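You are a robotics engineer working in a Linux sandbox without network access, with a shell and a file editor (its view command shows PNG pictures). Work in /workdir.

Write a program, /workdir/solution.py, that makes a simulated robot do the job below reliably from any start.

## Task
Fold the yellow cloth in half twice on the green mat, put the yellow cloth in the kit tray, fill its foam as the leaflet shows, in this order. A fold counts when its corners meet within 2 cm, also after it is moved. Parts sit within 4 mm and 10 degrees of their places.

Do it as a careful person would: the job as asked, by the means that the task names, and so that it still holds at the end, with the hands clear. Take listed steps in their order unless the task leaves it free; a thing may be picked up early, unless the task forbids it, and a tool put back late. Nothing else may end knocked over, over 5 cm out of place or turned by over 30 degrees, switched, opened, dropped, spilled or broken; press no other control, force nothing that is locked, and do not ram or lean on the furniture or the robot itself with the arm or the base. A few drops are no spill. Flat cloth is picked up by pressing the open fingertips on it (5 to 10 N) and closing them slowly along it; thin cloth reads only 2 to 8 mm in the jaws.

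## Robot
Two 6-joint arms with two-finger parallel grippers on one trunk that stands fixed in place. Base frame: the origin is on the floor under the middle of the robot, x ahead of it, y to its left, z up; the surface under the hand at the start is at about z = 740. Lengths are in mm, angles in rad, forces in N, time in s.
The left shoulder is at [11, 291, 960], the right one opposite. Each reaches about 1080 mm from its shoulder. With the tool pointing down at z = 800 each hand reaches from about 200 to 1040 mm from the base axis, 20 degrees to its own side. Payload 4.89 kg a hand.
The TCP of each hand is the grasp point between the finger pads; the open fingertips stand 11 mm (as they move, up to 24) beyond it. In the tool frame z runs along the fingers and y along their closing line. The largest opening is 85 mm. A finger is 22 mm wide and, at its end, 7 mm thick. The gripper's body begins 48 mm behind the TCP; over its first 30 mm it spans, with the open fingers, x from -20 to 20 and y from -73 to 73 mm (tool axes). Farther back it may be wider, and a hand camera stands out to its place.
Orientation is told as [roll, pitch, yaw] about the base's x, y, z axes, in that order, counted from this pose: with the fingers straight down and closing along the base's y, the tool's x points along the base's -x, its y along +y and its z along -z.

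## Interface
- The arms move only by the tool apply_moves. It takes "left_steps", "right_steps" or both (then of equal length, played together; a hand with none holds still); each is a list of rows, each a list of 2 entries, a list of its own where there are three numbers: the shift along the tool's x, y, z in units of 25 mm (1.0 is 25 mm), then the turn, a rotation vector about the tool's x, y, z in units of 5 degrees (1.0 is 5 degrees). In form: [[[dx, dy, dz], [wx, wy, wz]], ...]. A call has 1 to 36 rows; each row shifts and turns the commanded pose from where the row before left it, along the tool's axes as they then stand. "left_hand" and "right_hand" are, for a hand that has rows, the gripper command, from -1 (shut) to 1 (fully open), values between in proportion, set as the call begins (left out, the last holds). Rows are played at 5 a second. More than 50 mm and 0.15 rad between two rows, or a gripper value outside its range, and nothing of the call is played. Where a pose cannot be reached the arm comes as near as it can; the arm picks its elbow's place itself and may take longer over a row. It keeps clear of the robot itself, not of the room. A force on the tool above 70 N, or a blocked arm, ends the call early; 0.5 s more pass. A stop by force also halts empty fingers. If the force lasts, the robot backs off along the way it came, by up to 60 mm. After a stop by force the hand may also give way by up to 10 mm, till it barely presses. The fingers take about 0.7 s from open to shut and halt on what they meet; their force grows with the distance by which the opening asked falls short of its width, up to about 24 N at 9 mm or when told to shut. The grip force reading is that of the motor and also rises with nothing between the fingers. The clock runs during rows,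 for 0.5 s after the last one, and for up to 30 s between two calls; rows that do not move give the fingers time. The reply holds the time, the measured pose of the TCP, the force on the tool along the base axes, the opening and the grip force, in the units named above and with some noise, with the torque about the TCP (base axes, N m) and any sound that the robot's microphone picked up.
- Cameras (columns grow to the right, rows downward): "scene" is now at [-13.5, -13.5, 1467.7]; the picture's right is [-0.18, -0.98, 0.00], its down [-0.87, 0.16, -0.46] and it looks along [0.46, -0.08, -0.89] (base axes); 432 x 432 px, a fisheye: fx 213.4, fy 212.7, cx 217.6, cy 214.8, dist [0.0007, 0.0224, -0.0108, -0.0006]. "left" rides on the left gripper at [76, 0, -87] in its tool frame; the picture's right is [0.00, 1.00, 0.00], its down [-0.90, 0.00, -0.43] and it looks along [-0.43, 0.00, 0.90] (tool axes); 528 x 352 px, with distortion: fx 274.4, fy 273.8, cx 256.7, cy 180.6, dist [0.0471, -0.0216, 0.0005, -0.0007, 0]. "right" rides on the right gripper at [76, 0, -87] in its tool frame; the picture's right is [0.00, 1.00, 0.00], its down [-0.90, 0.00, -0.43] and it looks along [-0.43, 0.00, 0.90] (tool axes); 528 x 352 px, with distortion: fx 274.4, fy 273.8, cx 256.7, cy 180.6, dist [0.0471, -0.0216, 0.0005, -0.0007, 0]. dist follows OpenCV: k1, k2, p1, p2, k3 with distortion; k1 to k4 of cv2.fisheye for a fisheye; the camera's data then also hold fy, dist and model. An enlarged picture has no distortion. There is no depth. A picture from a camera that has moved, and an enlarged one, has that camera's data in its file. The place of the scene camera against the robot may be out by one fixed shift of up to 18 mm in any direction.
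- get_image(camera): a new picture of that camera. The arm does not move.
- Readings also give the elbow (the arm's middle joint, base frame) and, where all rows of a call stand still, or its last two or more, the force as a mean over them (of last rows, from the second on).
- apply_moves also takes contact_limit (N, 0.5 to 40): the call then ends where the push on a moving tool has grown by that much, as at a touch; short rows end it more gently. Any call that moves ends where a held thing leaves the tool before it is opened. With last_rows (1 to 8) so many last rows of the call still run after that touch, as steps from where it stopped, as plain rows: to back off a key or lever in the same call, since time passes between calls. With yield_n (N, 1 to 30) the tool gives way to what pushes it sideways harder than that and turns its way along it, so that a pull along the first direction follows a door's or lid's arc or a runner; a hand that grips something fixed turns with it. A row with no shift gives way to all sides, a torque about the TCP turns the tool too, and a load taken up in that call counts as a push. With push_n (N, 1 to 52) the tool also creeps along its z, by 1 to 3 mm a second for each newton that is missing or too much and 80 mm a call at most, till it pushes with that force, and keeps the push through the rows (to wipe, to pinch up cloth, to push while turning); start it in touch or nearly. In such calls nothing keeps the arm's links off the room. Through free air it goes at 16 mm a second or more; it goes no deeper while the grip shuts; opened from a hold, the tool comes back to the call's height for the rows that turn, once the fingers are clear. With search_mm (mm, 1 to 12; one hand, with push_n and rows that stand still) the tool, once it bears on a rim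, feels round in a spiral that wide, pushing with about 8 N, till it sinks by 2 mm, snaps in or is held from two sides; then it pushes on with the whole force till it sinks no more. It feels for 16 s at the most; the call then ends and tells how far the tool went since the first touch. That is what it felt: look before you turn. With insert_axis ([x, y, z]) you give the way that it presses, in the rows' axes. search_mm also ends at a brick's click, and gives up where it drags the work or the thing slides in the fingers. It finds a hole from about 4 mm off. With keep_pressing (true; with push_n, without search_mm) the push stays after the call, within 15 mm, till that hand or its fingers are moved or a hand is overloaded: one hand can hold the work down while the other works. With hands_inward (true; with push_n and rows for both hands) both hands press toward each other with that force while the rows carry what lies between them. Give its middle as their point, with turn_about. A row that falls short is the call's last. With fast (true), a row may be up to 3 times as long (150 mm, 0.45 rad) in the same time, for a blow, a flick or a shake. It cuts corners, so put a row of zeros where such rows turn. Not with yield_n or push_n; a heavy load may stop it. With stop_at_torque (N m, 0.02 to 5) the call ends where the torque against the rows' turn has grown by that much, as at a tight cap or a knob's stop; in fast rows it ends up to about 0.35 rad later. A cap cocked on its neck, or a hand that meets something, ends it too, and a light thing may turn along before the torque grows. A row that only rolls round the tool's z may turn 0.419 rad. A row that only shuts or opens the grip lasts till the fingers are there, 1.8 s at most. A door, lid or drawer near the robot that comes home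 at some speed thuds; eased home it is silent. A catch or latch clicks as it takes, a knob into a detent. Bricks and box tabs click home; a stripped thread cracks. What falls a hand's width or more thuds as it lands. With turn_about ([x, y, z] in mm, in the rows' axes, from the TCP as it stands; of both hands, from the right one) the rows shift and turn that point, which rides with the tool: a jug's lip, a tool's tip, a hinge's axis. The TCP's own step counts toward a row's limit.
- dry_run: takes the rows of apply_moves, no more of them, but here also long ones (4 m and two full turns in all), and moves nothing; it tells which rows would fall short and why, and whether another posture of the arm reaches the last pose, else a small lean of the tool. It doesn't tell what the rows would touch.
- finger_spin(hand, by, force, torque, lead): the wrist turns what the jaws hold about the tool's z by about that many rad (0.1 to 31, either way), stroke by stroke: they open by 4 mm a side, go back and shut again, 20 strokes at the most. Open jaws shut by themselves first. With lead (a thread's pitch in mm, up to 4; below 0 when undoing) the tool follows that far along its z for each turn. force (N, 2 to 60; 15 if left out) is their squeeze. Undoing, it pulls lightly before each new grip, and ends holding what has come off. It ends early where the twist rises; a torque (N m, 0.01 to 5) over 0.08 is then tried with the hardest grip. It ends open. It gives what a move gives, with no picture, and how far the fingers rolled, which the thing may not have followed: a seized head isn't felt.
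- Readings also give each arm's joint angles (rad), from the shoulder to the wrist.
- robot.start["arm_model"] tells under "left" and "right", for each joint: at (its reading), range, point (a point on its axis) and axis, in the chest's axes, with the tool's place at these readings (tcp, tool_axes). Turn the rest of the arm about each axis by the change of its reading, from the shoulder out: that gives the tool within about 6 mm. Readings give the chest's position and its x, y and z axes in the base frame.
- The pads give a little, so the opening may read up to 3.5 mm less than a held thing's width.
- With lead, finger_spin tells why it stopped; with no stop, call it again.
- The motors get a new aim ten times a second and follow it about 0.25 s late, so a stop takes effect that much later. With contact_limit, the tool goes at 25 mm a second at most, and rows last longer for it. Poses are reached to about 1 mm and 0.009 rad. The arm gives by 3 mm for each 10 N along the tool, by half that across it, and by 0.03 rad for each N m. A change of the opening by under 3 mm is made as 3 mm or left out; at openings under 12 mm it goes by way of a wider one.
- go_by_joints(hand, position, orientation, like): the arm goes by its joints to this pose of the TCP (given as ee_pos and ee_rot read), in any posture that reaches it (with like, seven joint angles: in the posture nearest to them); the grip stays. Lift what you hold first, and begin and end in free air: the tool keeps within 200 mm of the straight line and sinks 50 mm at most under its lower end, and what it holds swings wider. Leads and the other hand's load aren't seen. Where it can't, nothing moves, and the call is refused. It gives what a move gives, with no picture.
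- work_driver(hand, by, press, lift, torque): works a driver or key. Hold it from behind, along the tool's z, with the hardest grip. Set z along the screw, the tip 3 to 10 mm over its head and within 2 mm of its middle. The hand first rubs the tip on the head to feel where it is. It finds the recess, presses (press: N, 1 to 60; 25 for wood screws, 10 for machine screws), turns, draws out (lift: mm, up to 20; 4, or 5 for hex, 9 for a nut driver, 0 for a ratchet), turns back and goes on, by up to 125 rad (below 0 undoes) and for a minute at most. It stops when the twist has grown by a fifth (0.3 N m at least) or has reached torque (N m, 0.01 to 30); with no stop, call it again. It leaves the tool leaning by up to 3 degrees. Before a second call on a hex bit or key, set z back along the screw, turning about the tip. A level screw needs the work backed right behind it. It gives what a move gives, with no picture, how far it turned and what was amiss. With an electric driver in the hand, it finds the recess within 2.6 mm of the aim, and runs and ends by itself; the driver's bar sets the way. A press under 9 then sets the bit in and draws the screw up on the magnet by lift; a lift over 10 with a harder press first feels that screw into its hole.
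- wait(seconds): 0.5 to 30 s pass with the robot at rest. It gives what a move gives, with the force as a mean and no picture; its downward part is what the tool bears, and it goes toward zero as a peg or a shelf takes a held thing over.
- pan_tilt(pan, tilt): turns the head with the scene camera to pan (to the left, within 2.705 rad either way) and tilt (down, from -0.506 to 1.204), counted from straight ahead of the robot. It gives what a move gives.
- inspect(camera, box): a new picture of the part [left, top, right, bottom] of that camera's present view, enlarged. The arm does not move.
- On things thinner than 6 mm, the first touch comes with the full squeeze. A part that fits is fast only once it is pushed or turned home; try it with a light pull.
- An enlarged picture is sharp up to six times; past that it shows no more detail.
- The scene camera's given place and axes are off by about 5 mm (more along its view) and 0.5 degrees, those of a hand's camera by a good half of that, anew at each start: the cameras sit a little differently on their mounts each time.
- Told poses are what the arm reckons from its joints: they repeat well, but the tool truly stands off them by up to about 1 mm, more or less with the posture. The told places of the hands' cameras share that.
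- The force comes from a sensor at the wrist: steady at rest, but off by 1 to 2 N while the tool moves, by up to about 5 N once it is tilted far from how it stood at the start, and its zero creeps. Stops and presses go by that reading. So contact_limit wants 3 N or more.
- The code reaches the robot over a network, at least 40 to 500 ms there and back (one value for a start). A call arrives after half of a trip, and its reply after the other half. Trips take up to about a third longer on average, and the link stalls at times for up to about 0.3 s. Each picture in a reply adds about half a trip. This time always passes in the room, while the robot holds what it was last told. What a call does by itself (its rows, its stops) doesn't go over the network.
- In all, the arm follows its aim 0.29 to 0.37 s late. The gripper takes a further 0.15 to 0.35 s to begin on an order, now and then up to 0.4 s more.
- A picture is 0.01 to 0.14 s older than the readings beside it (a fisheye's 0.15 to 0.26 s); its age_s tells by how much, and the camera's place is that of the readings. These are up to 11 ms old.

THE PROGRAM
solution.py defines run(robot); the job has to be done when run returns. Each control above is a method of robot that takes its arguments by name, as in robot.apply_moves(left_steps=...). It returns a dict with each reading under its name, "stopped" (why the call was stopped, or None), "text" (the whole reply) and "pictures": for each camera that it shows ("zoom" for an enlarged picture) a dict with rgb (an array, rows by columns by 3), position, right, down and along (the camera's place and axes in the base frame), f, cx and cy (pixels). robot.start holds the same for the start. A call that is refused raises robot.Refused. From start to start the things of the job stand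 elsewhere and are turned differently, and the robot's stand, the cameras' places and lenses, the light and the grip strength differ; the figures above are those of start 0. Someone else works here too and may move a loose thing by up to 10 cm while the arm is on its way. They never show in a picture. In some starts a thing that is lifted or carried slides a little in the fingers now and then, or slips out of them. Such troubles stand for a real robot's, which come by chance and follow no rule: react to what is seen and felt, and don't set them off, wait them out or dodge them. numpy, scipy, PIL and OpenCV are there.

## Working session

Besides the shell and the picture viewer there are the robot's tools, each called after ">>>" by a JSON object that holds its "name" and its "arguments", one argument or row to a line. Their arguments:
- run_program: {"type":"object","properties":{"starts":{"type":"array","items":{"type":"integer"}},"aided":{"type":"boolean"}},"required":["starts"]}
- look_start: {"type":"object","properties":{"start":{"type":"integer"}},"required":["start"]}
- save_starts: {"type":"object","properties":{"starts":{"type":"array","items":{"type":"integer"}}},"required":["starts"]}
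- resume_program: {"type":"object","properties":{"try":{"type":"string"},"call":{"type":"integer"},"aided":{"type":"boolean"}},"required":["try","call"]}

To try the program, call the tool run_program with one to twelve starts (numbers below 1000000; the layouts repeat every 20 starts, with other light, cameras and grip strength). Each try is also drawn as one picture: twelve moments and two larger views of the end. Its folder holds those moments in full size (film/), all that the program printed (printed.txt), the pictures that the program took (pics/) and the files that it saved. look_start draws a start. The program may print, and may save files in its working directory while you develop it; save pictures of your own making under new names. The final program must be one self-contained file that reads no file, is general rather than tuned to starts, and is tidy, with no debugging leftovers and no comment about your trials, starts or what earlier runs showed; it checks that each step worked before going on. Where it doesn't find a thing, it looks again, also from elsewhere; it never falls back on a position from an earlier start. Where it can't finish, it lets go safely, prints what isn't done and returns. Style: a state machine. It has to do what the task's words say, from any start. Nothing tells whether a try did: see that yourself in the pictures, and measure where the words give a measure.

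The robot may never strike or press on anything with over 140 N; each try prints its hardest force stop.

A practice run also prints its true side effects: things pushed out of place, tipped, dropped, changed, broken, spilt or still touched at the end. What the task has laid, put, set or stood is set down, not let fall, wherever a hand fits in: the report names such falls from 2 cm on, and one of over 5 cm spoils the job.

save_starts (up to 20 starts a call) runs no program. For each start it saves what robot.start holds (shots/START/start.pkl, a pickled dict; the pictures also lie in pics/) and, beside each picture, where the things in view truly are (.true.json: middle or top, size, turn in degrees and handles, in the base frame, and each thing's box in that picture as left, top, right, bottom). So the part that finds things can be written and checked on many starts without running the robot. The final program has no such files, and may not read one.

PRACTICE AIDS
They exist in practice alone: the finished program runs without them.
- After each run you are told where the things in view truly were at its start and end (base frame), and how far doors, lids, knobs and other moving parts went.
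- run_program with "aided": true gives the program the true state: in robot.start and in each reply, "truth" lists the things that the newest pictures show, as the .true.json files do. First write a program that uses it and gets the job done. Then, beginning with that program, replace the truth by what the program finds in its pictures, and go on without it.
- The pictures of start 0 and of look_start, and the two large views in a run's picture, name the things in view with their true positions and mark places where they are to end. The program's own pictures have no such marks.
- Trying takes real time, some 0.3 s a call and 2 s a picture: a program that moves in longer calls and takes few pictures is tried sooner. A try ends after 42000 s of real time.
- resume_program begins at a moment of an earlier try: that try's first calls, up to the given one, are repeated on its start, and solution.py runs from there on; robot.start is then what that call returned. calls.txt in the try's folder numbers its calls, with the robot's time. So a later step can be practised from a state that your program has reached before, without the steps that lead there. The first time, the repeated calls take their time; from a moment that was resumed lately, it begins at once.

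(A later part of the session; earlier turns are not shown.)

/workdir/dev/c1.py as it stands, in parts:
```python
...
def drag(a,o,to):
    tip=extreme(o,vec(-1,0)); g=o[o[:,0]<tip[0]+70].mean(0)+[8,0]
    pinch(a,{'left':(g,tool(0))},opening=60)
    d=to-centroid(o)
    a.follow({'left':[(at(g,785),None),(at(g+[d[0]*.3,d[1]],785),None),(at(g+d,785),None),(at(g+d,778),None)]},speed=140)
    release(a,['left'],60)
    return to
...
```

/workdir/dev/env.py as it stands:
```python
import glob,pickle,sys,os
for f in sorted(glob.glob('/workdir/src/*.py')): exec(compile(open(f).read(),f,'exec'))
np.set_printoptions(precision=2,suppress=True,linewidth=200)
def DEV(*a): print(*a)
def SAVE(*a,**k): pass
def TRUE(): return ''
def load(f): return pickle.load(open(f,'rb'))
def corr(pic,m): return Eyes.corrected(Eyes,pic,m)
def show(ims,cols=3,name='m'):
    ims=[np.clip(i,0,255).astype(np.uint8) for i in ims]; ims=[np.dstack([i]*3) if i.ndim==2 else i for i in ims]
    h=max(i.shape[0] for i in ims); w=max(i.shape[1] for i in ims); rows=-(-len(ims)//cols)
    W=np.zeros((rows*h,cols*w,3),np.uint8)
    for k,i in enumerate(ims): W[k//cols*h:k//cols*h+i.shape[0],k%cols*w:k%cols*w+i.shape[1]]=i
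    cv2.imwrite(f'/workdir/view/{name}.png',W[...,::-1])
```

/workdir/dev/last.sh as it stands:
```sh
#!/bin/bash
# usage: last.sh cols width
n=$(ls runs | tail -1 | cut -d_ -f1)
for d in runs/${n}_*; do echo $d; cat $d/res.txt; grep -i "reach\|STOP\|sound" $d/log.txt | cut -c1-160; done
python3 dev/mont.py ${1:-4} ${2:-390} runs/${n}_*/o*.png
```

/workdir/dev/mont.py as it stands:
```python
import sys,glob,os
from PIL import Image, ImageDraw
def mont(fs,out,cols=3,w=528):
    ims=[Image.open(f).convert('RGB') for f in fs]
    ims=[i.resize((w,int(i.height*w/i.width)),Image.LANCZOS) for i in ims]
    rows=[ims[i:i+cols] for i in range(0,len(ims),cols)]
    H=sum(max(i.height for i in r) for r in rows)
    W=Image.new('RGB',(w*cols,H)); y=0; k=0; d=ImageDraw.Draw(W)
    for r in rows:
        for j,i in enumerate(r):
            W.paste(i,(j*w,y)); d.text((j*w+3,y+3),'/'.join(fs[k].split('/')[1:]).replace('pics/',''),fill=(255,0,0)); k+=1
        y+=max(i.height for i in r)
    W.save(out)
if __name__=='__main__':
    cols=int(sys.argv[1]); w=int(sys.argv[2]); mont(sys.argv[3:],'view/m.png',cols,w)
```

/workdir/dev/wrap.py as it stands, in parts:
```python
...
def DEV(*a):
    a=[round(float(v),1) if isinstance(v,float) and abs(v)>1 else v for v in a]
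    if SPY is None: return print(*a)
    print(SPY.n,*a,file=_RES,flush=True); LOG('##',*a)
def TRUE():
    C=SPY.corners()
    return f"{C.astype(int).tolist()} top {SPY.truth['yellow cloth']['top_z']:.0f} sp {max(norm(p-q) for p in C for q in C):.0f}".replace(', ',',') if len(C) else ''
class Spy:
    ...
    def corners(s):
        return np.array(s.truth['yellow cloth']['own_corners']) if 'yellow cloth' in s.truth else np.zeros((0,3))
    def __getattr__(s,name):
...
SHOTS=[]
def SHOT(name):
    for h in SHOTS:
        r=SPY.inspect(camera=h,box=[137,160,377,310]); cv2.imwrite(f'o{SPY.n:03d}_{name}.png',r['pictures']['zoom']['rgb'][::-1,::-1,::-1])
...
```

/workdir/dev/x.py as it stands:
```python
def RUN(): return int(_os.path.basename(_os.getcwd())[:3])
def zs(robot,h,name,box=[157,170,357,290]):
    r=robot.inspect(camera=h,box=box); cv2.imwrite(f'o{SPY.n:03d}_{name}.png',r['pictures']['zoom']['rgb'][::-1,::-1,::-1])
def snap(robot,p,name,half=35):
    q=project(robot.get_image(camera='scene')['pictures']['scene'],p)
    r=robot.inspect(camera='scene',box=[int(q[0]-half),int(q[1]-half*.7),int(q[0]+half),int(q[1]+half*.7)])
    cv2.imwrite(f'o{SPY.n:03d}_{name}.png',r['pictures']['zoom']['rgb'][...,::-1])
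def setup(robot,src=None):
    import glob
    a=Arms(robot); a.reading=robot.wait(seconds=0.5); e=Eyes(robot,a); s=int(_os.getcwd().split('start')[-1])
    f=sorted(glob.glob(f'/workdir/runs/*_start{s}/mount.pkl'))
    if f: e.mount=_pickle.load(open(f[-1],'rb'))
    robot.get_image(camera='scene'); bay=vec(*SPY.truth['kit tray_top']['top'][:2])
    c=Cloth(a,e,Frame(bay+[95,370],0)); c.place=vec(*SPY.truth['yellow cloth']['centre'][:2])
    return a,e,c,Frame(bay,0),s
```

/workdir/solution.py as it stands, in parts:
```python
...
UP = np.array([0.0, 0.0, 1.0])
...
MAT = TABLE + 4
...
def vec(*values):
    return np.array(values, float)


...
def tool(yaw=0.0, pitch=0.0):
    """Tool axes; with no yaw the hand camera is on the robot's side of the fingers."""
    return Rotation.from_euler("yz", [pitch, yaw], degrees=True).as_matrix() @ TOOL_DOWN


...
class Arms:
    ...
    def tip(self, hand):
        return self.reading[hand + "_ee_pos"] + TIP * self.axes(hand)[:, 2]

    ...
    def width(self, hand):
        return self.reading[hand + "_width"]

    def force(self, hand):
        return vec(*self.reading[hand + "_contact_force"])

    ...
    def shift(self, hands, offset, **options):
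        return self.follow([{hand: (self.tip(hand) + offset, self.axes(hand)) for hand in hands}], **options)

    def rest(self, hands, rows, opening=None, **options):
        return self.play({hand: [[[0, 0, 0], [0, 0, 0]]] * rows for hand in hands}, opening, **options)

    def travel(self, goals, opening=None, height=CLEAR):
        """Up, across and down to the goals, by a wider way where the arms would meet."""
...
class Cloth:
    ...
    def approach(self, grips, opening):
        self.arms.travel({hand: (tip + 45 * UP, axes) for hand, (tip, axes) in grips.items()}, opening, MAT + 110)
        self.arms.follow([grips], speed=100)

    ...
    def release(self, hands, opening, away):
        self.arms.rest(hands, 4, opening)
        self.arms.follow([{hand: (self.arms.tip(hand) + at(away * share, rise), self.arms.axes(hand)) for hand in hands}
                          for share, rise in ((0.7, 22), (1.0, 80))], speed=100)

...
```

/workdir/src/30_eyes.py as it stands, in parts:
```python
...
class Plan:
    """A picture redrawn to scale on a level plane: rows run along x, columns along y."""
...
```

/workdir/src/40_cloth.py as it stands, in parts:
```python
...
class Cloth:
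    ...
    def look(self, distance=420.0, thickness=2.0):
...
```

View /workdir/view/m.png

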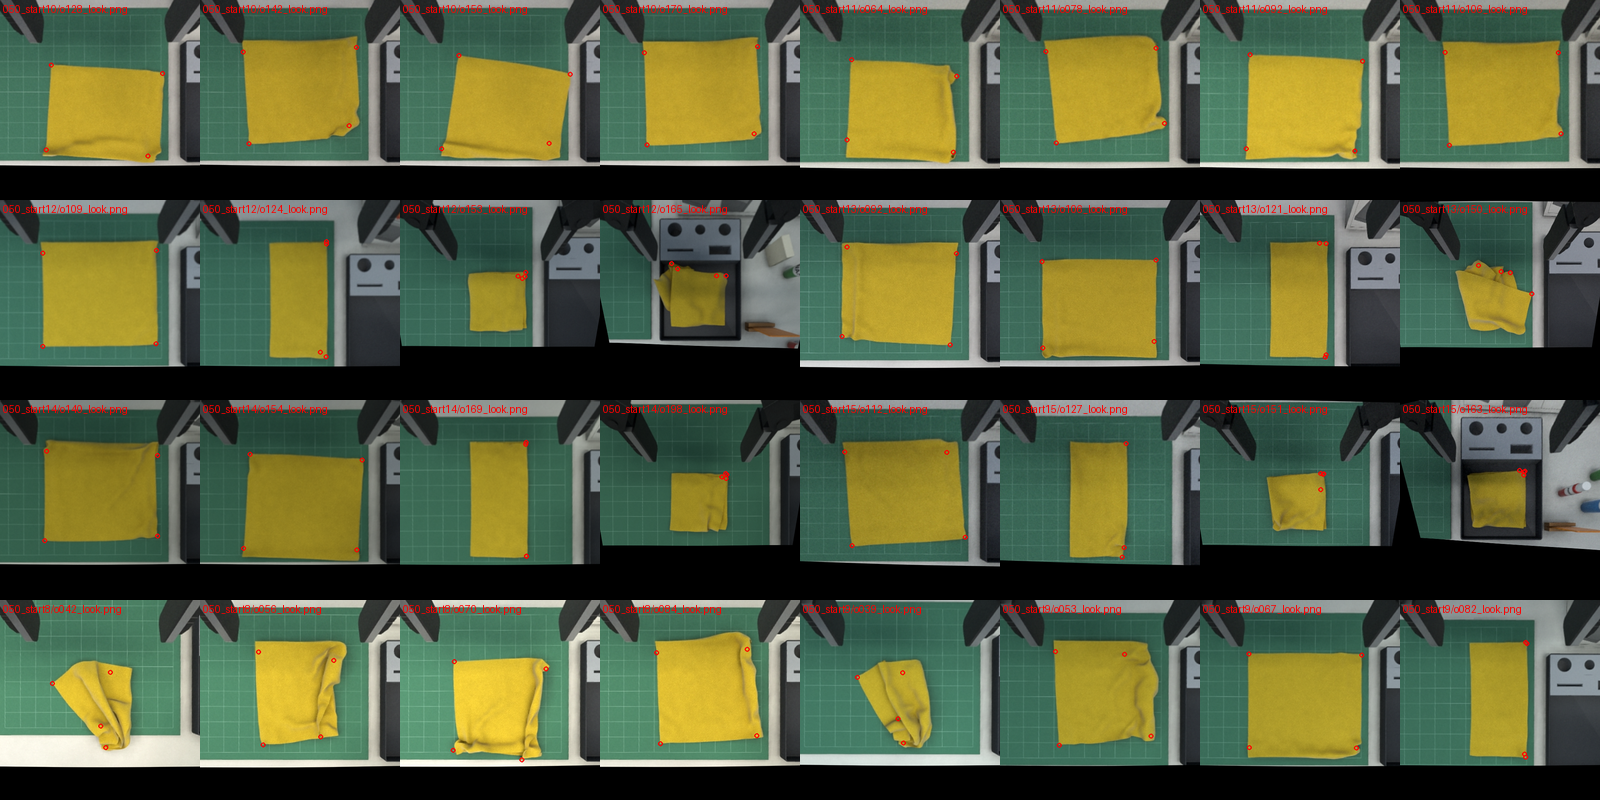

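```bash
cd /workdir
grep -o "push_n=[0-9a-zA-Z.]*\|push=[0-9a-z.]*\|force=[0-9a-z.]*" dev/e*.py dev/f*.py dev/g*.py dev/h*.py dev/c1.py | sort | uniq -c; cat dev/f2.py dev/f3.py | cut -c1-220; which gcc cc g++ clang; python3 -c "import numba" ; python3 -c "import mujoco"
```

```text
      2 dev/c1.py:force=7
      2 dev/c1.py:push_n=force
      2 dev/c1.py:push_n=press
      1 dev/e1.py:push_n=7
      2 dev/e5.py:push_n=v
      2 dev/f1.py:force=7
      2 dev/f1.py:push_n=force
      1 dev/f2.py:force=7
      2 dev/f3.py:push_n=5
      2 dev/f3.py:push_n=7
      1 dev/f4.py:push_n=3
      2 dev/f4.py:push_n=f
      1 dev/h1.py:force=
      2 dev/h1.py:push_n=force
def zs(robot,h,name):
    r=robot.inspect(camera=h,box=[137,130,377,260]); cv2.imwrite(f'o{SPY.n:03d}_{name}{h}.png',r['pictures']['zoom']['rgb'][...,::-1])
def ridge(a,robot,grips,turn,end,u,name,opening=50,force=7,low=6,lead=30):
    if not pinch(a,grips,opening,force,low=low): return
    for h in HANDS: zs(robot,h,name)
    c=(grips['left'][0]+grips['right'][0])/2
    def pair(c2,z,t,lean=0):
        return {h:tip(c2+rotz(t)[:2,:2]@(p-c),z,leaned(rotz(t)@R,rotz(t-turn)[:2,:2]@u,lean)) for h,(p,R) in grips.items()}
    def go(ps,**k):
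        RES('     gap',[round(B.gap(p)) for p in ps],'spare',[round(min(B.joints(h,*p[h])[-1] for h in HANDS)) for p in ps])
        assert not a.follow({h:[p[h] for p in ps] for h in HANDS},**k)
    go([pair(c,MZ+175,0)],speed=120); a.rest(HANDS,3)
    RES('   up',SPY.corners().astype(int).tolist(),a.force('left'),a.force('right')); snap(robot,at(c,850),name+'up')
    s=end-u*150
    go([pair(c+(s-c)*f,MZ+175,turn*f,lead*f) for f in np.linspace(0,1,5)[1:]],speed=150); a.rest(HANDS,3)
    go([pair(s+u*d,MZ+z,turn,lead) for d,z in[(0,145),(30,110),(100,45),(130,20),(140,10)]],speed=100)
    RES('   laid',SPY.corners().astype(int).tolist())
    a.rest(HANDS,4,opening=16)
    a.follow({h:[(a.position(h)+at(u*25,20),None),(a.position(h)+at(u*35,80),None)] for h in HANDS},speed=100)
    a.follow({h:[(a.position(h)+vec(-30,SIDE[h]*100,80),None)] for h in HANDS})
def run(robot):
    global SCENE,B
    B=Body(_pickle.load(open('/workdir/shots/0/start.pkl','rb')))
    a=Arms(robot); SCENE=robot.get_image(camera='scene')['pictures']['scene']; a.reading=robot.wait(seconds=0.5)
    c=vec(742,60); u=heading(-135)
    ridge(a,robot,{'left':(vec(704,205),tool(-90)),'right':(vec(704,-68),tool(90))},45,c+75*u,u,'f1',opening=38)
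    o=look(a,robot,c,'f1')
    v=left_of(-u); mid=((o@v).min()+(o@v).max())/2; m=o[abs(o@v-mid)<15]@u
    ridge(a,robot,{'left':(v*mid+u*(m.min()+21),tool(-135,-10)),'right':(v*mid+u*(m.max()-17),tool(45,-10))},0,c+75*v,v,'f2',low=9,opening=38)
    o=look(a,robot,c,'f2')
def zs(robot,h,name):
    r=robot.inspect(camera=h,box=[137,110,377,260]); cv2.imwrite(f'o{SPY.n:03d}_{name}.png',r['pictures']['zoom']['rgb'][...,::-1])
def heel(p,z,R): return (at(p,z)-TIP*R[:,2]-11*R[:,0],R)
def run(robot):
    a=Arms(robot); a.reading=robot.wait(seconds=0.5)
    A=vec(685,213); v=unit(vec(896,3)-A); u=heading(-135); F=A+149*v; h='left'
    a.go('left',vec(740,140,900),tool(-135))
    R=tool(-135,-20)
    a.follow({h:[heel(F+u*10,MZ+50,R),heel(F+u*10,MZ+8,R)]},opening=38)
    a.rest([h],4,push_n=5); zs(robot,h,'press')
    a.shift([h],at(u*14,0),speed=15,push_n=5); zs(robot,h,'slid')
    a.shift([h],UP*12); a.follow({h:[heel(F+u*3,MZ+14,R),heel(F+u*3,MZ+7,R)]})
    a.rest([h],4,push_n=7); zs(robot,h,'press2')
    a.rest([h],6,opening=0,push_n=7); zs(robot,h,'shut'); RES(a.width(h),SPY.corners().astype(int).tolist())
    a.shift([h],UP*40,speed=80); zs(robot,h,'up'); RES(a.width(h),SPY.corners().astype(int).tolist())which: no gcc in (/usr/local/sbin:/usr/local/bin:/usr/sbin:/usr/bin:/sbin:/bin)
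which: no cc in (/usr/local/sbin:/usr/local/bin:/usr/sbin:/usr/bin:/sbin:/bin)
which: no g++ in (/usr/local/sbin:/usr/local/bin:/usr/sbin:/usr/bin:/sbin:/bin)
which: no clang in (/usr/local/sbin:/usr/local/bin:/usr/sbin:/usr/bin:/sbin:/bin)
Traceback (most recent call last):
  File "<string>", line 1, in <module>
    import numba
ModuleNotFoundError: No module named 'numba'
```

```bash
cd /workdir && cat dev/f4.py dev/e5.py dev/h1.py | cut -c1-240; grep -l "push_n=f" runs/*/solution.py | while read f; do d=$(dirname $f); if grep -q "push_n=3" $f; then echo $d; cat $d/res.txt | cut -c1-170 | head -20; fi; done 2>/dev/null | head -50
```

```text
def lay(a,robot,grips,turn,end,u,name,lead=30):
    c=(grips['left'][0]+grips['right'][0])/2
    def pair(c2,z,t,lean=0):
        return {h:tip(c2+rotz(t)[:2,:2]@(p-c),z,leaned(rotz(t)@R,rotz(t-turn)[:2,:2]@u,lean)) for h,(p,R) in grips.items()}
    def go(ps,**k):
        assert not a.follow({h:[p[h] for p in ps] for h in HANDS},**k)
    go([pair(c,MZ+30,0),pair(c,MZ+175,0)],speed=120); a.rest(HANDS,3)
    RES('   up',SPY.corners().astype(int).tolist(),a.force('left'),a.force('right'),a.width('left'),a.width('right')); snap(robot,at(c,850),name+'up')
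    s=end-u*150
    go([pair(c+(s-c)*f,MZ+175,turn*f,lead*f) for f in np.linspace(0,1,5)[1:]],speed=150); a.rest(HANDS,3)
    go([pair(s+u*d,MZ+z,turn,lead) for d,z in[(0,145),(30,110),(100,45),(130,22),(140,14)]],speed=100)
    RES('   laid',SPY.n,SPY.corners().astype(int).tolist())
    a.rest(HANDS,4,opening=20)
    a.follow({h:[(a.position(h)+at(u*25,20),None),(a.position(h)+at(u*35,80),None)] for h in HANDS},speed=100)
    a.follow({h:[(a.position(h)+vec(-30,SIDE[h]*100,80),None)] for h in HANDS})
def run(robot):
    global SCENE
    a=Arms(robot); SCENE=robot.get_image(camera='scene')['pictures']['scene']; a.reading=robot.wait(seconds=0.5)
    A=vec(685,213); v=unit(vec(896,3)-A); u=heading(-135); F=A+149*v; M=F+150*u
    G={'left':(F+u*16,tool(-135,-10)),'right':(M-u*16,tool(45,-10))}
    a.follow({h:[tip(p-SIDE[h]*u*30,MZ+150,R),tip(p,MZ+60,R),tip(p,MZ+(9 if h=='left' else 14),R)] for h,(p,R) in G.items()},opening=36)
    for ins,op,f in((10,40,7),(10,42,12),(16,42,7),(20,44,10),(16,50,10)):
        R=G['right'][1]; a.follow({'right':[tip(M-u*ins,MZ+20,R),tip(M-u*ins,MZ+12,R)]},opening=op,speed=40)
        a.rest(['right'],4,push_n=f); a.rest(['right'],6,opening=0,push_n=f); RES(ins,op,f,a.width('right'))
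        G['right']=(M-u*ins,R)
        if a.width('right')>1: break
    for h in HANDS: zs(robot,h,'m0'+h)
    a.shift(['right'],UP*18,speed=40)
    for h in HANDS: zs(robot,h,'m18'+h)
    RES(a.width('right'),SPY.corners().astype(int).tolist())
    h='left'
    a.rest([h],6,opening=0,push_n=3); zs(robot,h,'shut'); RES(a.width(h),SPY.corners().astype(int).tolist())
    G['left']=(F+u*19,G['left'][1])
    lay(a,robot,G,0,(F+M)/2-75*v,-v,'f2')
    look(a,robot,(F+M)/2,'f2')
def run(robot):
    a=Arms(robot)
    # variant: (closing dir angle relative to the bisector, inset along bisector, opening, force)
    VAR=[(0,22,30,7),(45,25,30,7),(90,28,30,7),(90,35,40,7),(0,15,40,7),(45,20,40,7),(0,30,40,7),(45,32,30,7),(45,25,30,4),(0,22,30,4),(45,25,20,7),(0,20,20,7),(45,25,30,10),(90,28,30,10)]
    for k in range(0,len(VAR),2):
        C=SPY.corners(); o=look(a,robot,C.mean(0)[:2],f'v{k}'); C=SPY.corners(); grips={}; inws={}
        for h,i,v in(('left',0,VAR[k]),('right',1,VAR[k+1])):
            p=C[i][:2]; inw=unit(C.mean(0)[:2]-p); inws[h]=inw
            yaw=bearing(inw)-SIDE[h]*(90-v[0])
            grips[h]=(p+inw*v[1],tool(yaw))
        for (h,(p,R)),v in zip(grips.items(),VAR[k:k+2]):
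            a.follow({h:[(at(p,850),R),(at(p,774),R)]},opening=v[2])
        a.rest(grips,4,push_n=v[3]); a.rest(grips,6,opening=0,push_n=v[3])
        w0={h:(a.width(h),a.reading[h+'_grasp_force'],a.position(h)[2]) for h in HANDS}
        for h in HANDS: a.shift([h],UP*35+at(inws[h]*10,0),speed=60)
        for h,i,v in(('left',0,VAR[k]),('right',1,VAR[k+1])):
            z=robot.inspect(camera=h,box=[160,110,360,270])['pictures']['zoom']; cv2.imwrite(f'z{k:02d}{h}.png',z['rgb'][...,::-1])
            RES(v,w0[h],a.width(h),a.reading[h+'_grasp_force'],'corner in tool',a.axes(h).T@(SPY.corners()[i]-a.position(h)))
        a.follow({h:[(at(grips[h][0]-inws[h]*6,772),None)] for h in HANDS},speed=60)
        release(a,HANDS,40)
def run(robot):
    a=Arms(robot); a.reading=robot.wait(seconds=0.5); k=RUN()-36
    C=vec(685,213); v=unit(vec(896,3)-C); u=heading(-135); h='left'; E=C+12*u
    op,tilt,steps,force=[(38,5,[(30,4),(22,4),(14,4),(0,7)],6),(46,8,[(46,12),(36,5),(26,5),(16,5),(0,6)],4)][k]
    R=leaned(tool(-135),-v,tilt); c=E+v*(op/2-4); z=MAT+(op/2+7)*np.sin(np.radians(tilt))
    a.travel({h:(at(c,z+40),R)},op); a.follow([{h:(at(c,z+5),R)}],speed=60)
    a.rest([h],6,push_n=force); zs(robot,h,'press'); DEV(a.tip(h),a.force(h),TRUE())
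    for o,d in steps:
        a.shift([h],at(v*d,0),speed=8,opening=o,push_n=force); zs(robot,h,f'o{o}'); DEV(o,a.width(h),a.tip(h),a.force(h),TRUE())
    a.shift([h],40*UP,speed=60); zs(robot,h,'up'); DEV(a.width(h),TRUE())
runs/017_start7
0.0 [[685, 213, 746], [896, 2, 748], [893, 1, 749], [685, 212, 747]]
0.0 [[685, 213, 746], [896, 3, 748], [893, 1, 749], [685, 212, 747]]
   up [[685, 213, 746], [896, 2, 748], [893, 1, 749], [685, 212, 747]] [0.9 0.1 0.2] [ 0.1  0.3 -0.9] 0.0 0.0
   laid 18 [[685, 213, 746], [896, 2, 748], [893, 1, 749], [685, 212, 747]]
23 f2 area 45938 [738.  59. 157. 307.  45.] [[685, 213, 746], [896, 2, 748], [893, 1, 749], [685, 212, 747]] 0.52 753.0
runs/018_start7
10 40 7 4.4
3.9 [[679, 203, 746], [889, -1, 748], [886, -2, 749], [679, 201, 747]]
2.3 [[679, 203, 747], [888, -1, 751], [885, 12, 746], [692, 199, 746]]
   up [[707, 57, 745], [751, 20, 746], [779, 92, 778], [769, 102, 783]] [ 0.8  0.1 -0.1] [-0.1  0.1 -0.6] 2.3 3.9
   laid 19 [[754, 10, 747], [759, 4, 745], [837, 55, 745], [822, 73, 753]]
24 f2 area 26514 [733.  42. 190. 174.  43.] [[754, 10, 747], [759, 4, 745], [837, 54, 745], [822, 72, 754]] 0.29 780.0
runs/019_start7
0 3.9 [[680, 203, 745], [889, 0, 749], [886, -1, 749], [679, 201, 747]]
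20 3.9 [[686, 190, 745], [875, 4, 749], [872, 3, 749], [685, 188, 747]]
40 3.9 [[687, 175, 746], [860, 5, 749], [857, 3, 749], [686, 172, 747]]
60 3.9 [[686, 159, 746], [844, 3, 749], [841, 1, 749], [685, 156, 747]]
90 3.9 [[677, 134, 746], [819, -5, 749], [816, -6, 749], [675, 132, 747]]
runs/020_start7
4.4 [[694, 155, 746], [843, 4, 749], [837, 11, 747], [696, 149, 747]]
   up 10 [[742, 75, 786], [754, 48, 779], [759, 59, 790], [741, 75, 794]] [ 1.1 -0.1 -0.1] [-0.1  0.3 -0.8] 3.9 3.9
   laid 14 [[800, 140, 745], [809, 135, 753], [799, 142, 749], [789, 136, 745]]
19 f2 area 24888 [733.  67. 165. 157.   2.] [[799, 140, 745], [809, 135, 752], [798, 143, 749], [788, 137, 745]] 0.27 765.0
```

```bash
cd /workdir && cat > dev/k1.py <<'E'
def run(robot):
    a,e,c,bay,s=setup(robot); h='right'; SHOTS[:]=[h]
    a.travel(a.PARK)
    # slide tests
    R=tool(90)
    for f in (3,7,20,45):
        c.approach({h:(vec(752,-25,MAT+10),R)},40)
        a.rest([h],5,push_n=f); z=a.tip(h)[2]
        a.shift([h],vec(0,-8,0),speed=8,push_n=f); DEV('slide',f,z,a.force(h),TRUE())
    for x,op,f,slow in ((860,50,25,0),(645,50,9,1),(752,80,45,0)):
        c.approach({h:(vec(x,-28,MAT+12),R)},op)
        a.rest([h],6,push_n=f)
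        with suppress(HoldLost):
            for o in (range(op-5,12,-5) if slow else ()): a.rest([h],2,o,push_n=f)
            a.rest([h],6,0,push_n=f); a.rest([h],2); a.shift([h],25*UP,speed=60)
        DEV('pinch',x,op,f,slow,a.width(h),TRUE()); SHOT('p')
        a.shift([h],-12*UP,speed=60); c.release([h],30,vec(0,0))
E
cat src/*.py dev/x.py dev/k1.py dev/wrap.py > solution.py
```

```text
(no output)
```

>>> {"name": "resume_program", "arguments": {
  "try": "044_start7",
  "call": 82,
  "aided": true
}}

```text
start 7: the program crashed; ended at 229 s after 16 calls; force stops 0; side effects: none; picture: runs/051_start7/film.png
truly, at the start (base frame, mm): yellow cloth middle [765.0, 146.0, 757.0], its own corners [[730.0, 194.0, 753.0], [685.0, 139.0, 745.0], [878.0, 97.0, 745.0], [870.0, 256.0, 746.0]], 40% lying open; green mat top [775.0, 130.0, 744.0], turned 90.0 degrees; kit tray top [680.0, -240.0, 744.0], turned -90.0 degrees; blue spray bottle middle [670.0, -499.0, 789.0], turned -94.0 degrees; red primer bottle middle [824.0, -427.0, 774.0], turned 78.0 degrees; green wax tube middle [504.0, -442.0, 780.0], turned 160.0 degrees; pocket squeegee middle [609.0, -395.0, 789.0], turned -90.0 degrees; felt block middle [756.0, -433.0, 770.0], turned 24.0 degrees; kit tray middle [730.0, -240.0, 755.0], turned -90.0 degrees
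truly, at the end (base frame, mm): yellow cloth middle [754.0, 17.0, 747.0], its own corners [[903.0, -38.0, 751.0], [606.0, -38.0, 752.0], [609.0, -61.0, 745.0], [897.0, -53.0, 745.0]], 52% lying open; green mat top [775.0, 130.0, 744.0], turned 90.0 degrees; kit tray top [680.0, -240.0, 744.0], turned -90.0 degrees; red primer bottle middle [824.0, -427.0, 774.0], turned 78.0 degrees; kit tray middle [730.0, -240.0, 755.0], turned -90.0 degrees; wax tin middle [530.0, 685.0, 748.0], turned -100.0 degrees; red pack middle [435.0, 695.0, 748.0], turned -87.0 degrees; cleaning kit leaflet middle [1034.0, -335.0, 873.0], turned -90.0 degrees; brush middle [630.0, 695.0, 749.0], turned -96.0 degrees
Traceback (most recent call last):
  File "solution.py", line 792, in run
    _run(SPY)
    ~~~~^^^^^
  File "solution.py", line 724, in run
    c.approach({h:(vec(752,-25,MAT+10),R)},40)
    ~~~~~~~~~~^^^^^^^^^^^^^^^^^^^^^^^^^^^^^^^^
  File "solution.py", line 533, in approach
    self.arms.travel({hand: (tip + 45 * UP, axes) for hand, (tip, axes) in grips.items()}, opening, MAT + 110)
    ~~~~~~~~~~~~~~~~^^^^^^^^^^^^^^^^^^^^^^^^^^^^^^^^^^^^^^^^^^^^^^^^^^^^^^^^^^^^^^^^^^^^^^^^^^^^^^^^^^^^^^^^^^
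  File "solution.py", line 281, in travel
    self.follow(path, opening=opening)
    ~~~~~~~~~~~^^^^^^^^^^^^^^^^^^^^^^^
  File "solution.py", line 261, in follow
    return self.play(rows, opening, **options)
           ~~~~~~~~~^^^^^^^^^^^^^^^^^^^^^^^^^^
  File "solution.py", line 245, in play
    raise HoldLost(self.reading["stopped"])
<run_path>.HoldLost: stopped in row 4 (right hand): the held thing left the tool; the commanded pose is now the measured one
```

```bash
cd /workdir && bash dev/last.sh 3 450
```

```text
runs/051_start7
7 slide 3 748.3 [0.  1.6 3. ] [[903,-39,746],[606,-40,747],[604,-43,749],[901,-42,746]] top 759 sp 299
11 slide 7 744.1 [-0.7  3.8  6.5] [[903,-39,747],[606,-40,747],[604,-48,746],[901,-43,745]] top 760 sp 299
15 slide 20 743.4 [-1.5 10.5 19.9] [[903,-38,749],[606,-40,747],[605,-50,745],[901,-43,745]] top 760 sp 298
     STOP stopped in row 4 (right hand): the held thing left the tool; the commanded pose is now the measured oneTraceback (most recent call last):
  File "/workdir/dev/mont.py", line 15, in <module>
    cols=int(sys.argv[1]); w=int(sys.argv[2]); mont(sys.argv[3:],'view/m.png',cols,w)
                                               ~~~~^^^^^^^^^^^^^^^^^^^^^^^^^^^^^^^^^^
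  File "/workdir/dev/mont.py", line 4, in mont
    ims=[Image.open(f).convert('RGB') for f in fs]
         ~~~~~~~~~~^^^
    fp = builtins.open(filename, "rb")
FileNotFoundError: [Errno 2] No such file or directory: 'runs/051_*/o*.png'
```

View /workdir/view/m.png

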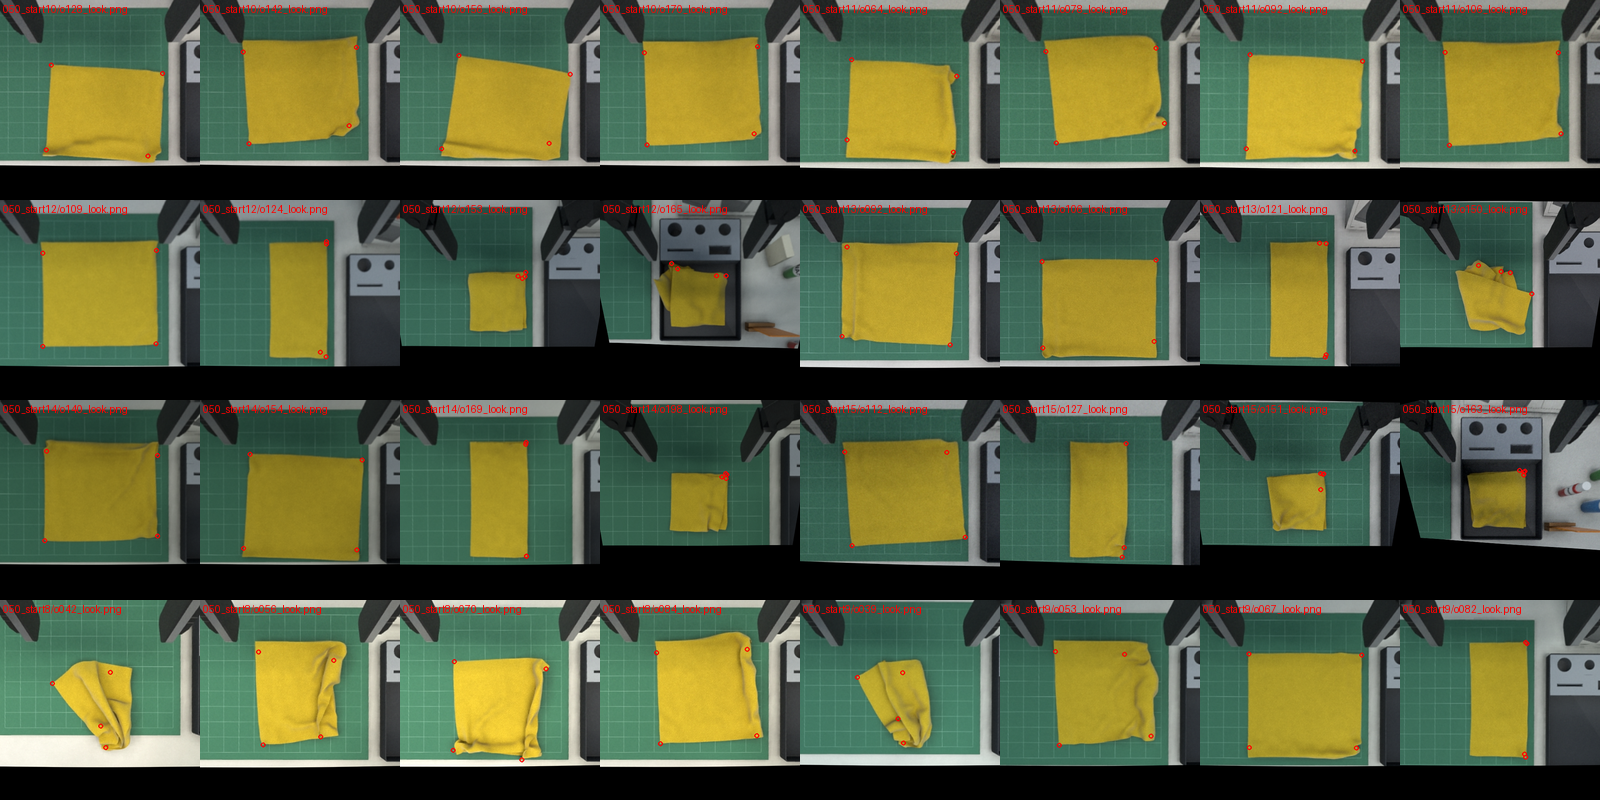

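```bash
cd /workdir && cat > dev/k1.py <<'E'
def run(robot):
    a,e,c,bay,s=setup(robot); h='right'; SHOTS[:]=[h]
    a.travel(a.PARK)
    R=tool(90)
    for x,op,f,slow in ((860,50,15,0),(645,50,10,1),(752,80,30,0)):
        c.approach({h:(vec(x,-28,MAT+12),R)},op)
        a.rest([h],6,push_n=f); z=a.tip(h)[2]
        with suppress(HoldLost):
            for o in (range(op-5,12,-5) if slow else ()): a.rest([h],2,o,push_n=f)
            a.rest([h],6,0,push_n=f); a.rest([h],2); a.shift([h],25*UP,speed=60)
        DEV('pinch',x,op,f,slow,z,a.width(h),TRUE()); SHOT('p')
        with suppress(HoldLost): a.shift([h],-8*UP,speed=60); c.release([h],30,vec(0,0))
E
cat src/*.py dev/x.py dev/k1.py dev/wrap.py > solution.py
```

```text
(no output)
```

>>> {"name": "resume_program", "arguments": {
  "try": "044_start7",
  "call": 82,
  "aided": true
}}

```text
start 7: the program ran to its end; ended at 278 s after 40 calls; force stops 0; side effects: none; picture: runs/052_start7/film.png
truly, at the start (base frame, mm): yellow cloth middle [765.0, 146.0, 757.0], its own corners [[730.0, 194.0, 753.0], [685.0, 139.0, 745.0], [878.0, 97.0, 745.0], [870.0, 256.0, 746.0]], 40% lying open; green mat top [775.0, 130.0, 744.0], turned 90.0 degrees; kit tray top [680.0, -240.0, 744.0], turned -90.0 degrees; blue spray bottle middle [670.0, -499.0, 789.0], turned -94.0 degrees; red primer bottle middle [824.0, -427.0, 774.0], turned 78.0 degrees; green wax tube middle [504.0, -442.0, 780.0], turned 160.0 degrees; pocket squeegee middle [609.0, -395.0, 789.0], turned -90.0 degrees; felt block middle [756.0, -433.0, 770.0], turned 24.0 degrees; kit tray middle [730.0, -240.0, 755.0], turned -90.0 degrees
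truly, at the end (base frame, mm): yellow cloth middle [755.0, 17.0, 748.0], its own corners [[903.0, -39.0, 749.0], [611.0, -37.0, 753.0], [650.0, -76.0, 749.0], [863.0, -68.0, 745.0]], 50% lying open; green mat top [775.0, 130.0, 744.0], turned 90.0 degrees; kit tray top [680.0, -240.0, 744.0], turned -90.0 degrees; red primer bottle middle [824.0, -427.0, 774.0], turned 78.0 degrees; kit tray middle [730.0, -240.0, 755.0], turned -90.0 degrees; wax tin middle [530.0, 685.0, 748.0], turned -100.0 degrees; red pack middle [435.0, 695.0, 748.0], turned -87.0 degrees; brush middle [630.0, 695.0, 749.0], turned -96.0 degrees; cleaning kit leaflet middle [1034.0, -335.0, 873.0], turned -90.0 degrees
```

```bash
cd /workdir && bash dev/last.sh 3 450
```

```text
runs/052_start7
9 pinch 860 50 15 0 742.2 2.9 [[903,-39,748],[607,-36,755],[626,-64,745],[887,-39,748]] top 776 sp 296
26 pinch 645 50 10 1 741.9 3.6 [[903,-39,747],[611,-36,754],[634,-54,777],[898,-47,745]] top 780 sp 292
36 pinch 752 80 30 0 732.7 3.1 [[904,-38,749],[611,-37,753],[651,-76,751],[856,-63,745]] top 767 sp 293
```

View /workdir/view/m.png

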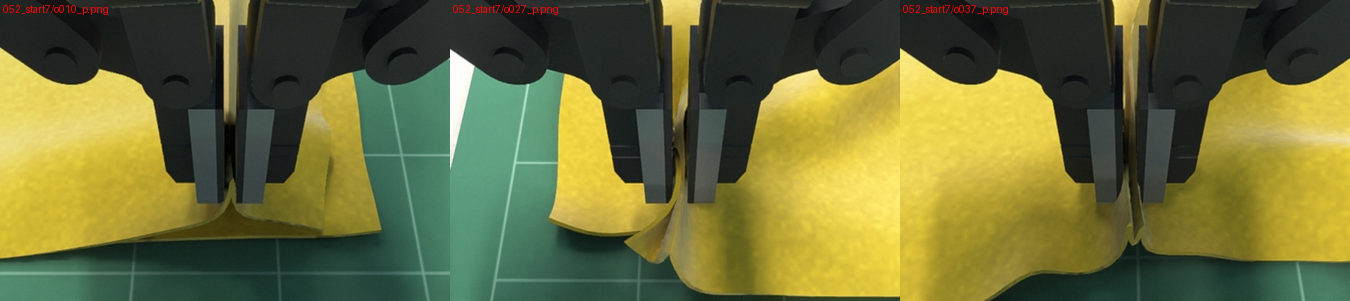

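```bash
cd /workdir
for r in 036 037; do cut -c1-200 runs/${r}_start7/res.txt; done; grep -A1 "push_n: 7" runs/050_start12/log.txt | grep -v "^--" | cut -c1-170 | tail -22; python3 dev/mont.py 7 225 runs/036_start7/o*.png runs/036_start7/o*up.png runs/037_start7/o*.png
```

```text
5 [687.  193.  744.8] [-1.5  0.1  8.1] [[685,213,745],[896,3,749],[896,4,750],[685,213,747]] top 752 sp 298
7 30 30.4 [688.8 191.6 744.9] [-3.1  2.9  5.6] [[688,210,747],[896,3,748],[895,6,749],[687,210,749]] top 754 sp 294
9 22 21.3 [691.9 188.7 745.3] [-3.5  3.4  6.5] [[694,204,748],[896,3,748],[895,7,748],[693,203,749]] top 759 sp 285
11 14 11.7 [695.1 185.2 746. ] [-3.1  2.7  5.4] [[698,193,749],[896,3,748],[895,8,748],[698,195,751]] top 761 sp 276
13 0 2.9 [700.2 180.7 746.2] [-3.   3.   5.3] [[704,185,748],[896,3,749],[895,8,748],[706,188,750]] top 763 sp 265
15 2.9 [[704,185,786],[896,3,748],[895,8,748],[706,188,788]] top 800 sp 268
5 [690.2 190.5 745.6] [-0.1  0.1  0.5] [[685,213,745],[896,3,749],[896,4,750],[685,213,747]] top 752 sp 298
7 46 46.8 [698.7 181.8 745.1] [-2.6  2.   3.2] [[691,207,746],[896,3,749],[896,4,750],[690,206,751]] top 761 sp 289
9 36 36.4 [701.5 178.9 746. ] [-1.9  2.9  3.5] [[698,200,746],[896,3,749],[896,4,750],[697,200,751]] top 765 sp 280
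11 26 23.7 [706.5 174.7 746.1] [0.  0.6 0.5] [[709,189,745],[896,3,749],[896,4,750],[707,191,749]] top 764 sp 267
13 16 13.5 [709.5 171.1 745.8] [-2.6  1.3  4.4] [[713,181,746],[896,3,749],[896,4,750],[713,184,749]] top 766 sp 257
15 0 6.0 [713.5 167.8 745.9] [-2.3  2.9  3.9] [[720,177,751],[896,3,749],[896,4,750],[720,179,754]] top 770 sp 249
17 6.0 [[721,175,788],[896,3,749],[896,4,750],[721,178,794]] top 808 sp 252
85 t=206.4 r=525 spread>shake_out>pinch  {left_steps: 6, right_steps: 6, left_hand: -1.0, right_hand: -1.0, push_n: 7.0}
     l [563.8, 225.5, 769.2] [  0.1   0.2 -83.2] F[-1.8, 0.3, 10.0] w2.4 g32.7
98 t=238.2 r=601 spread>shake_out>pinch  {left_steps: 4, right_steps: 4, push_n: 7.0}
     l [732.2, 243.5, 766.2] [  0.    0.1 -92.9] F[-1.0, 0.6, 3.6] w50.3 g0.5
99 t=245.3 r=625 spread>shake_out>pinch  {left_steps: 6, right_steps: 6, left_hand: -1.0, right_hand: -1.0, push_n: 7.0}
     l [733.5, 243.3, 769.5] [  0.3  -0.1 -92.9] F[0.7, -1.8, 7.7] w4.8 g4.3
112 t=277.8 r=686 fold_once>pinch  {left_steps: 4, right_steps: 4, push_n: 7.0}
     l [677.5, 257.4, 768.1] [ 0.   0.1 91.5] F[-1.0, 0.4, 8.6] w38.1 g0.9
113 t=284.9 r=712 fold_once>pinch  {left_steps: 6, right_steps: 6, left_hand: -1.0, right_hand: -1.0, push_n: 7.0}
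     l [677.2, 256.9, 769.6] [-0.3  0.1 91.5] F[-1.4, 0.4, 6.7] w2.7 g6.1
127 t=320.6 r=789 fold_twice>pinch  {right_steps: 4, push_n: 7.0}
     r [666.1, 3.3, 768.5] [-0.2 -0.1  0.4] F[-2.0, 0.2, 7.4] w40.0 g0.7
128 t=327.6 r=814 fold_twice>pinch  {right_steps: 6, right_hand: -1.0, push_n: 7.0}
     r [666.4, 3.6, 770.0] [-0.1  0.   0.3] F[0.4, 0.2, 5.8] w2.7 g3.8
137 t=347.2 r=852 fold_twice>pinch  {left_steps: 4, right_steps: 4, push_n: 7.0}
     l [665.3, 99.3, 768.9] [ -0.2 -10.3 -89.7] F[0.4, 0.3, 0.2] w40.5 g0.1
138 t=354.3 r=869 fold_twice>pinch  {left_steps: 6, right_steps: 6, left_hand: -1.0, right_hand: -1.0, push_n: 7.0}
     l [666.7, 99.1, 769.5] [  0.1 -10.2 -89.6] F[0.4, 1.1, 7.2] w0.0 g28.7
142 t=361.4 r=887 fold_twice>pinch  {left_steps: 4, push_n: 7.0}
     l [665.4, 96.9, 768.6] [ -0.1 -10.1 -89.6] F[0.5, 1.1, 1.7] w43.2 g0.0
143 t=368.6 r=914 fold_twice>pinch  {left_steps: 6, left_hand: -1.0, push_n: 7.0}
     l [665.2, 96.5, 770.7] [  0.  -10.4 -89.7] F[-1.6, -1.4, 7.9] w4.4 g7.6
```

View /workdir/view/m.png

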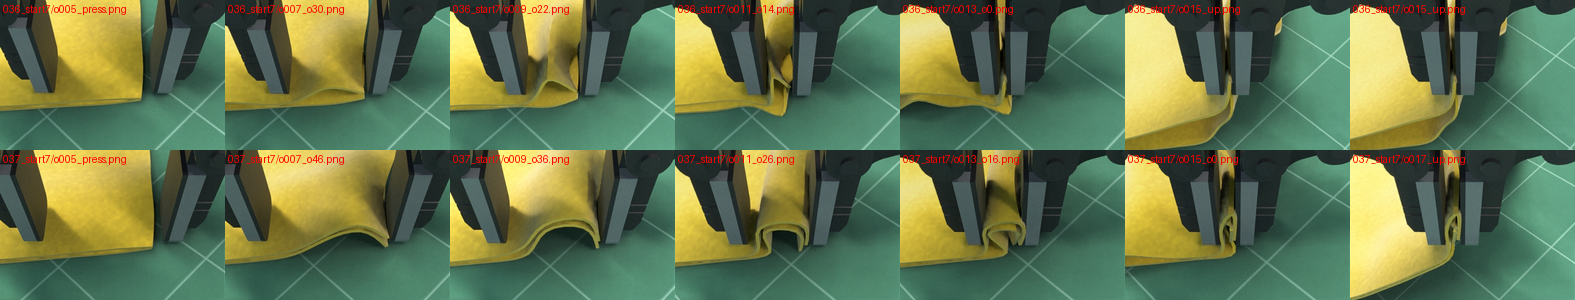

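```bash
cd /workdir && cat > /tmp/a.py <<'E'
exec(open('/workdir/dev/env.py').read())
ims=[]
for s in (8,10,11):
    d=f'runs/050_start{s}'; m=load(d+'/mount.pkl')['left']
    fs=sorted(glob.glob(d+'/o*look.png'))[2:]
    for f in fs:
        n=f.split('/')[-1][1:4]; P=load(f'{d}/p{n}.pkl'); t=P['truth']['yellow cloth']; C=np.array(t['own_corners'])
        plan=Plan(corr(P['pic'],m),t['centre'],185,MAT+2,1.2); o=plan.rgb.copy()
        g=cv2.GaussianBlur(o,(0,0),0.8); o=np.clip(g+2.5*(g-cv2.GaussianBlur(o,(0,0),8)),0,255).astype(np.uint8)
        for q in C: cv2.circle(o,tuple(int(round(v)) for v in ((q[:2]-plan.origin)/plan.step)[::-1]),3,(255,0,0),1)
        o=o[::-1,::-1].copy(); cv2.putText(o,f'{s} {n}',(5,15),0,0.5,(255,0,0)); ims.append(o)
show(ims,5)
E
python3 /tmp/a.py; grep "pinch\|gap" runs/050_start10/res.txt | cut -c1-100;  grep "pinch\|gap" runs/050_start11/res.txt | cut -c1-100
```

```text
33   pinch 60 {'left': 5.5}
45   pinch 50 {'left': 2.9, 'right': 3.5}
47   gap 252 1.0 [[536,167,806],[498,-83,852],[534,-71,1047],[539,208,1035]] top 1072 sp 346
59   pinch 50 {'left': 2.4, 'right': 2.4}
61   gap 279 -1.0 [[829,221,1039],[842,-71,1025],[849,-86,825],[830,203,805]] top 1064 sp 375
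73   pinch 50 {'left': 2.0, 'right': 7.7}
75   gap 238 1.0 [[544,-61,797],[536,-27,1064],[562,187,1045],[538,197,813]] top 1072 sp 351
87   pinch 50 {'left': 2.4, 'right': 1.5}
89   gap 249 -1.0 [[836,-32,1008],[851,-44,823],[841,189,800],[833,206,1034]] top 1062 sp 328
101   pinch 50 {'left': 2.9, 'right': 0.0}
106   pinch 56 {'right': 3.5}
108   gap 240 1.0 [[531,-76,832],[533,-46,1061],[548,194,1029],[547,191,817]] top 1071 sp 340
120   pinch 50 {'left': 4.0, 'right': 3.3}
122   gap 269 -1.0 [[835,209,1050],[831,-58,1058],[821,-69,850],[829,186,829]] top 1067 sp 343
134   pinch 50 {'left': 2.9, 'right': 2.9}
136   gap 278 1.0 [[544,193,803],[562,-49,859],[541,-80,1038],[536,217,1035]] top 1070 sp 360
148   pinch 50 {'left': 2.4, 'right': 2.4}
150   gap 281 -1.0 [[828,223,1037],[840,-63,1025],[841,-108,852],[824,176,805]] top 1065 sp 379
162   pinch 50 {'left': 2.9, 'right': 2.4}
164   gap 277 1.0 [[540,207,801],[555,-65,834],[537,-81,1040],[536,214,1036]] top 1066 sp 374
30   pinch 60 {'left': 5.6}
42   pinch 50 {'left': 2.4, 'right': 2.0}
44   gap 222 1.0 [[542,230,800],[480,-6,819],[558,-1,1015],[544,242,1035]] top 1063 sp 335
56   pinch 50 {'left': 2.4, 'right': 4.4}
58   gap 268 -1.0 [[842,262,1016],[837,-27,1051],[846,-35,837],[819,242,821]] top 1072 sp 354
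70   pinch 50 {'left': 2.8, 'right': 3.2}
72   gap 271 1.0 [[536,232,805],[500,-34,845],[550,-24,1040],[539,267,1035]] top 1073 sp 358
84   pinch 50 {'left': 2.4, 'right': 3.6}
86   gap 267 -1.0 [[835,266,1036],[834,-24,1030],[848,-39,824],[860,251,806]] top 1064 sp 372
98   pinch 50 {'left': 2.4, 'right': 2.4}
100   gap 277 1.0 [[526,254,799],[548,-23,827],[534,-29,1038],[541,268,1035]] top 1065 sp 371
112   pinch 50 {'left': 0.0, 'right': 9.2}
117   pinch 56 {'left': 0.0}
122   pinch 62 {'left': 0.0}
```

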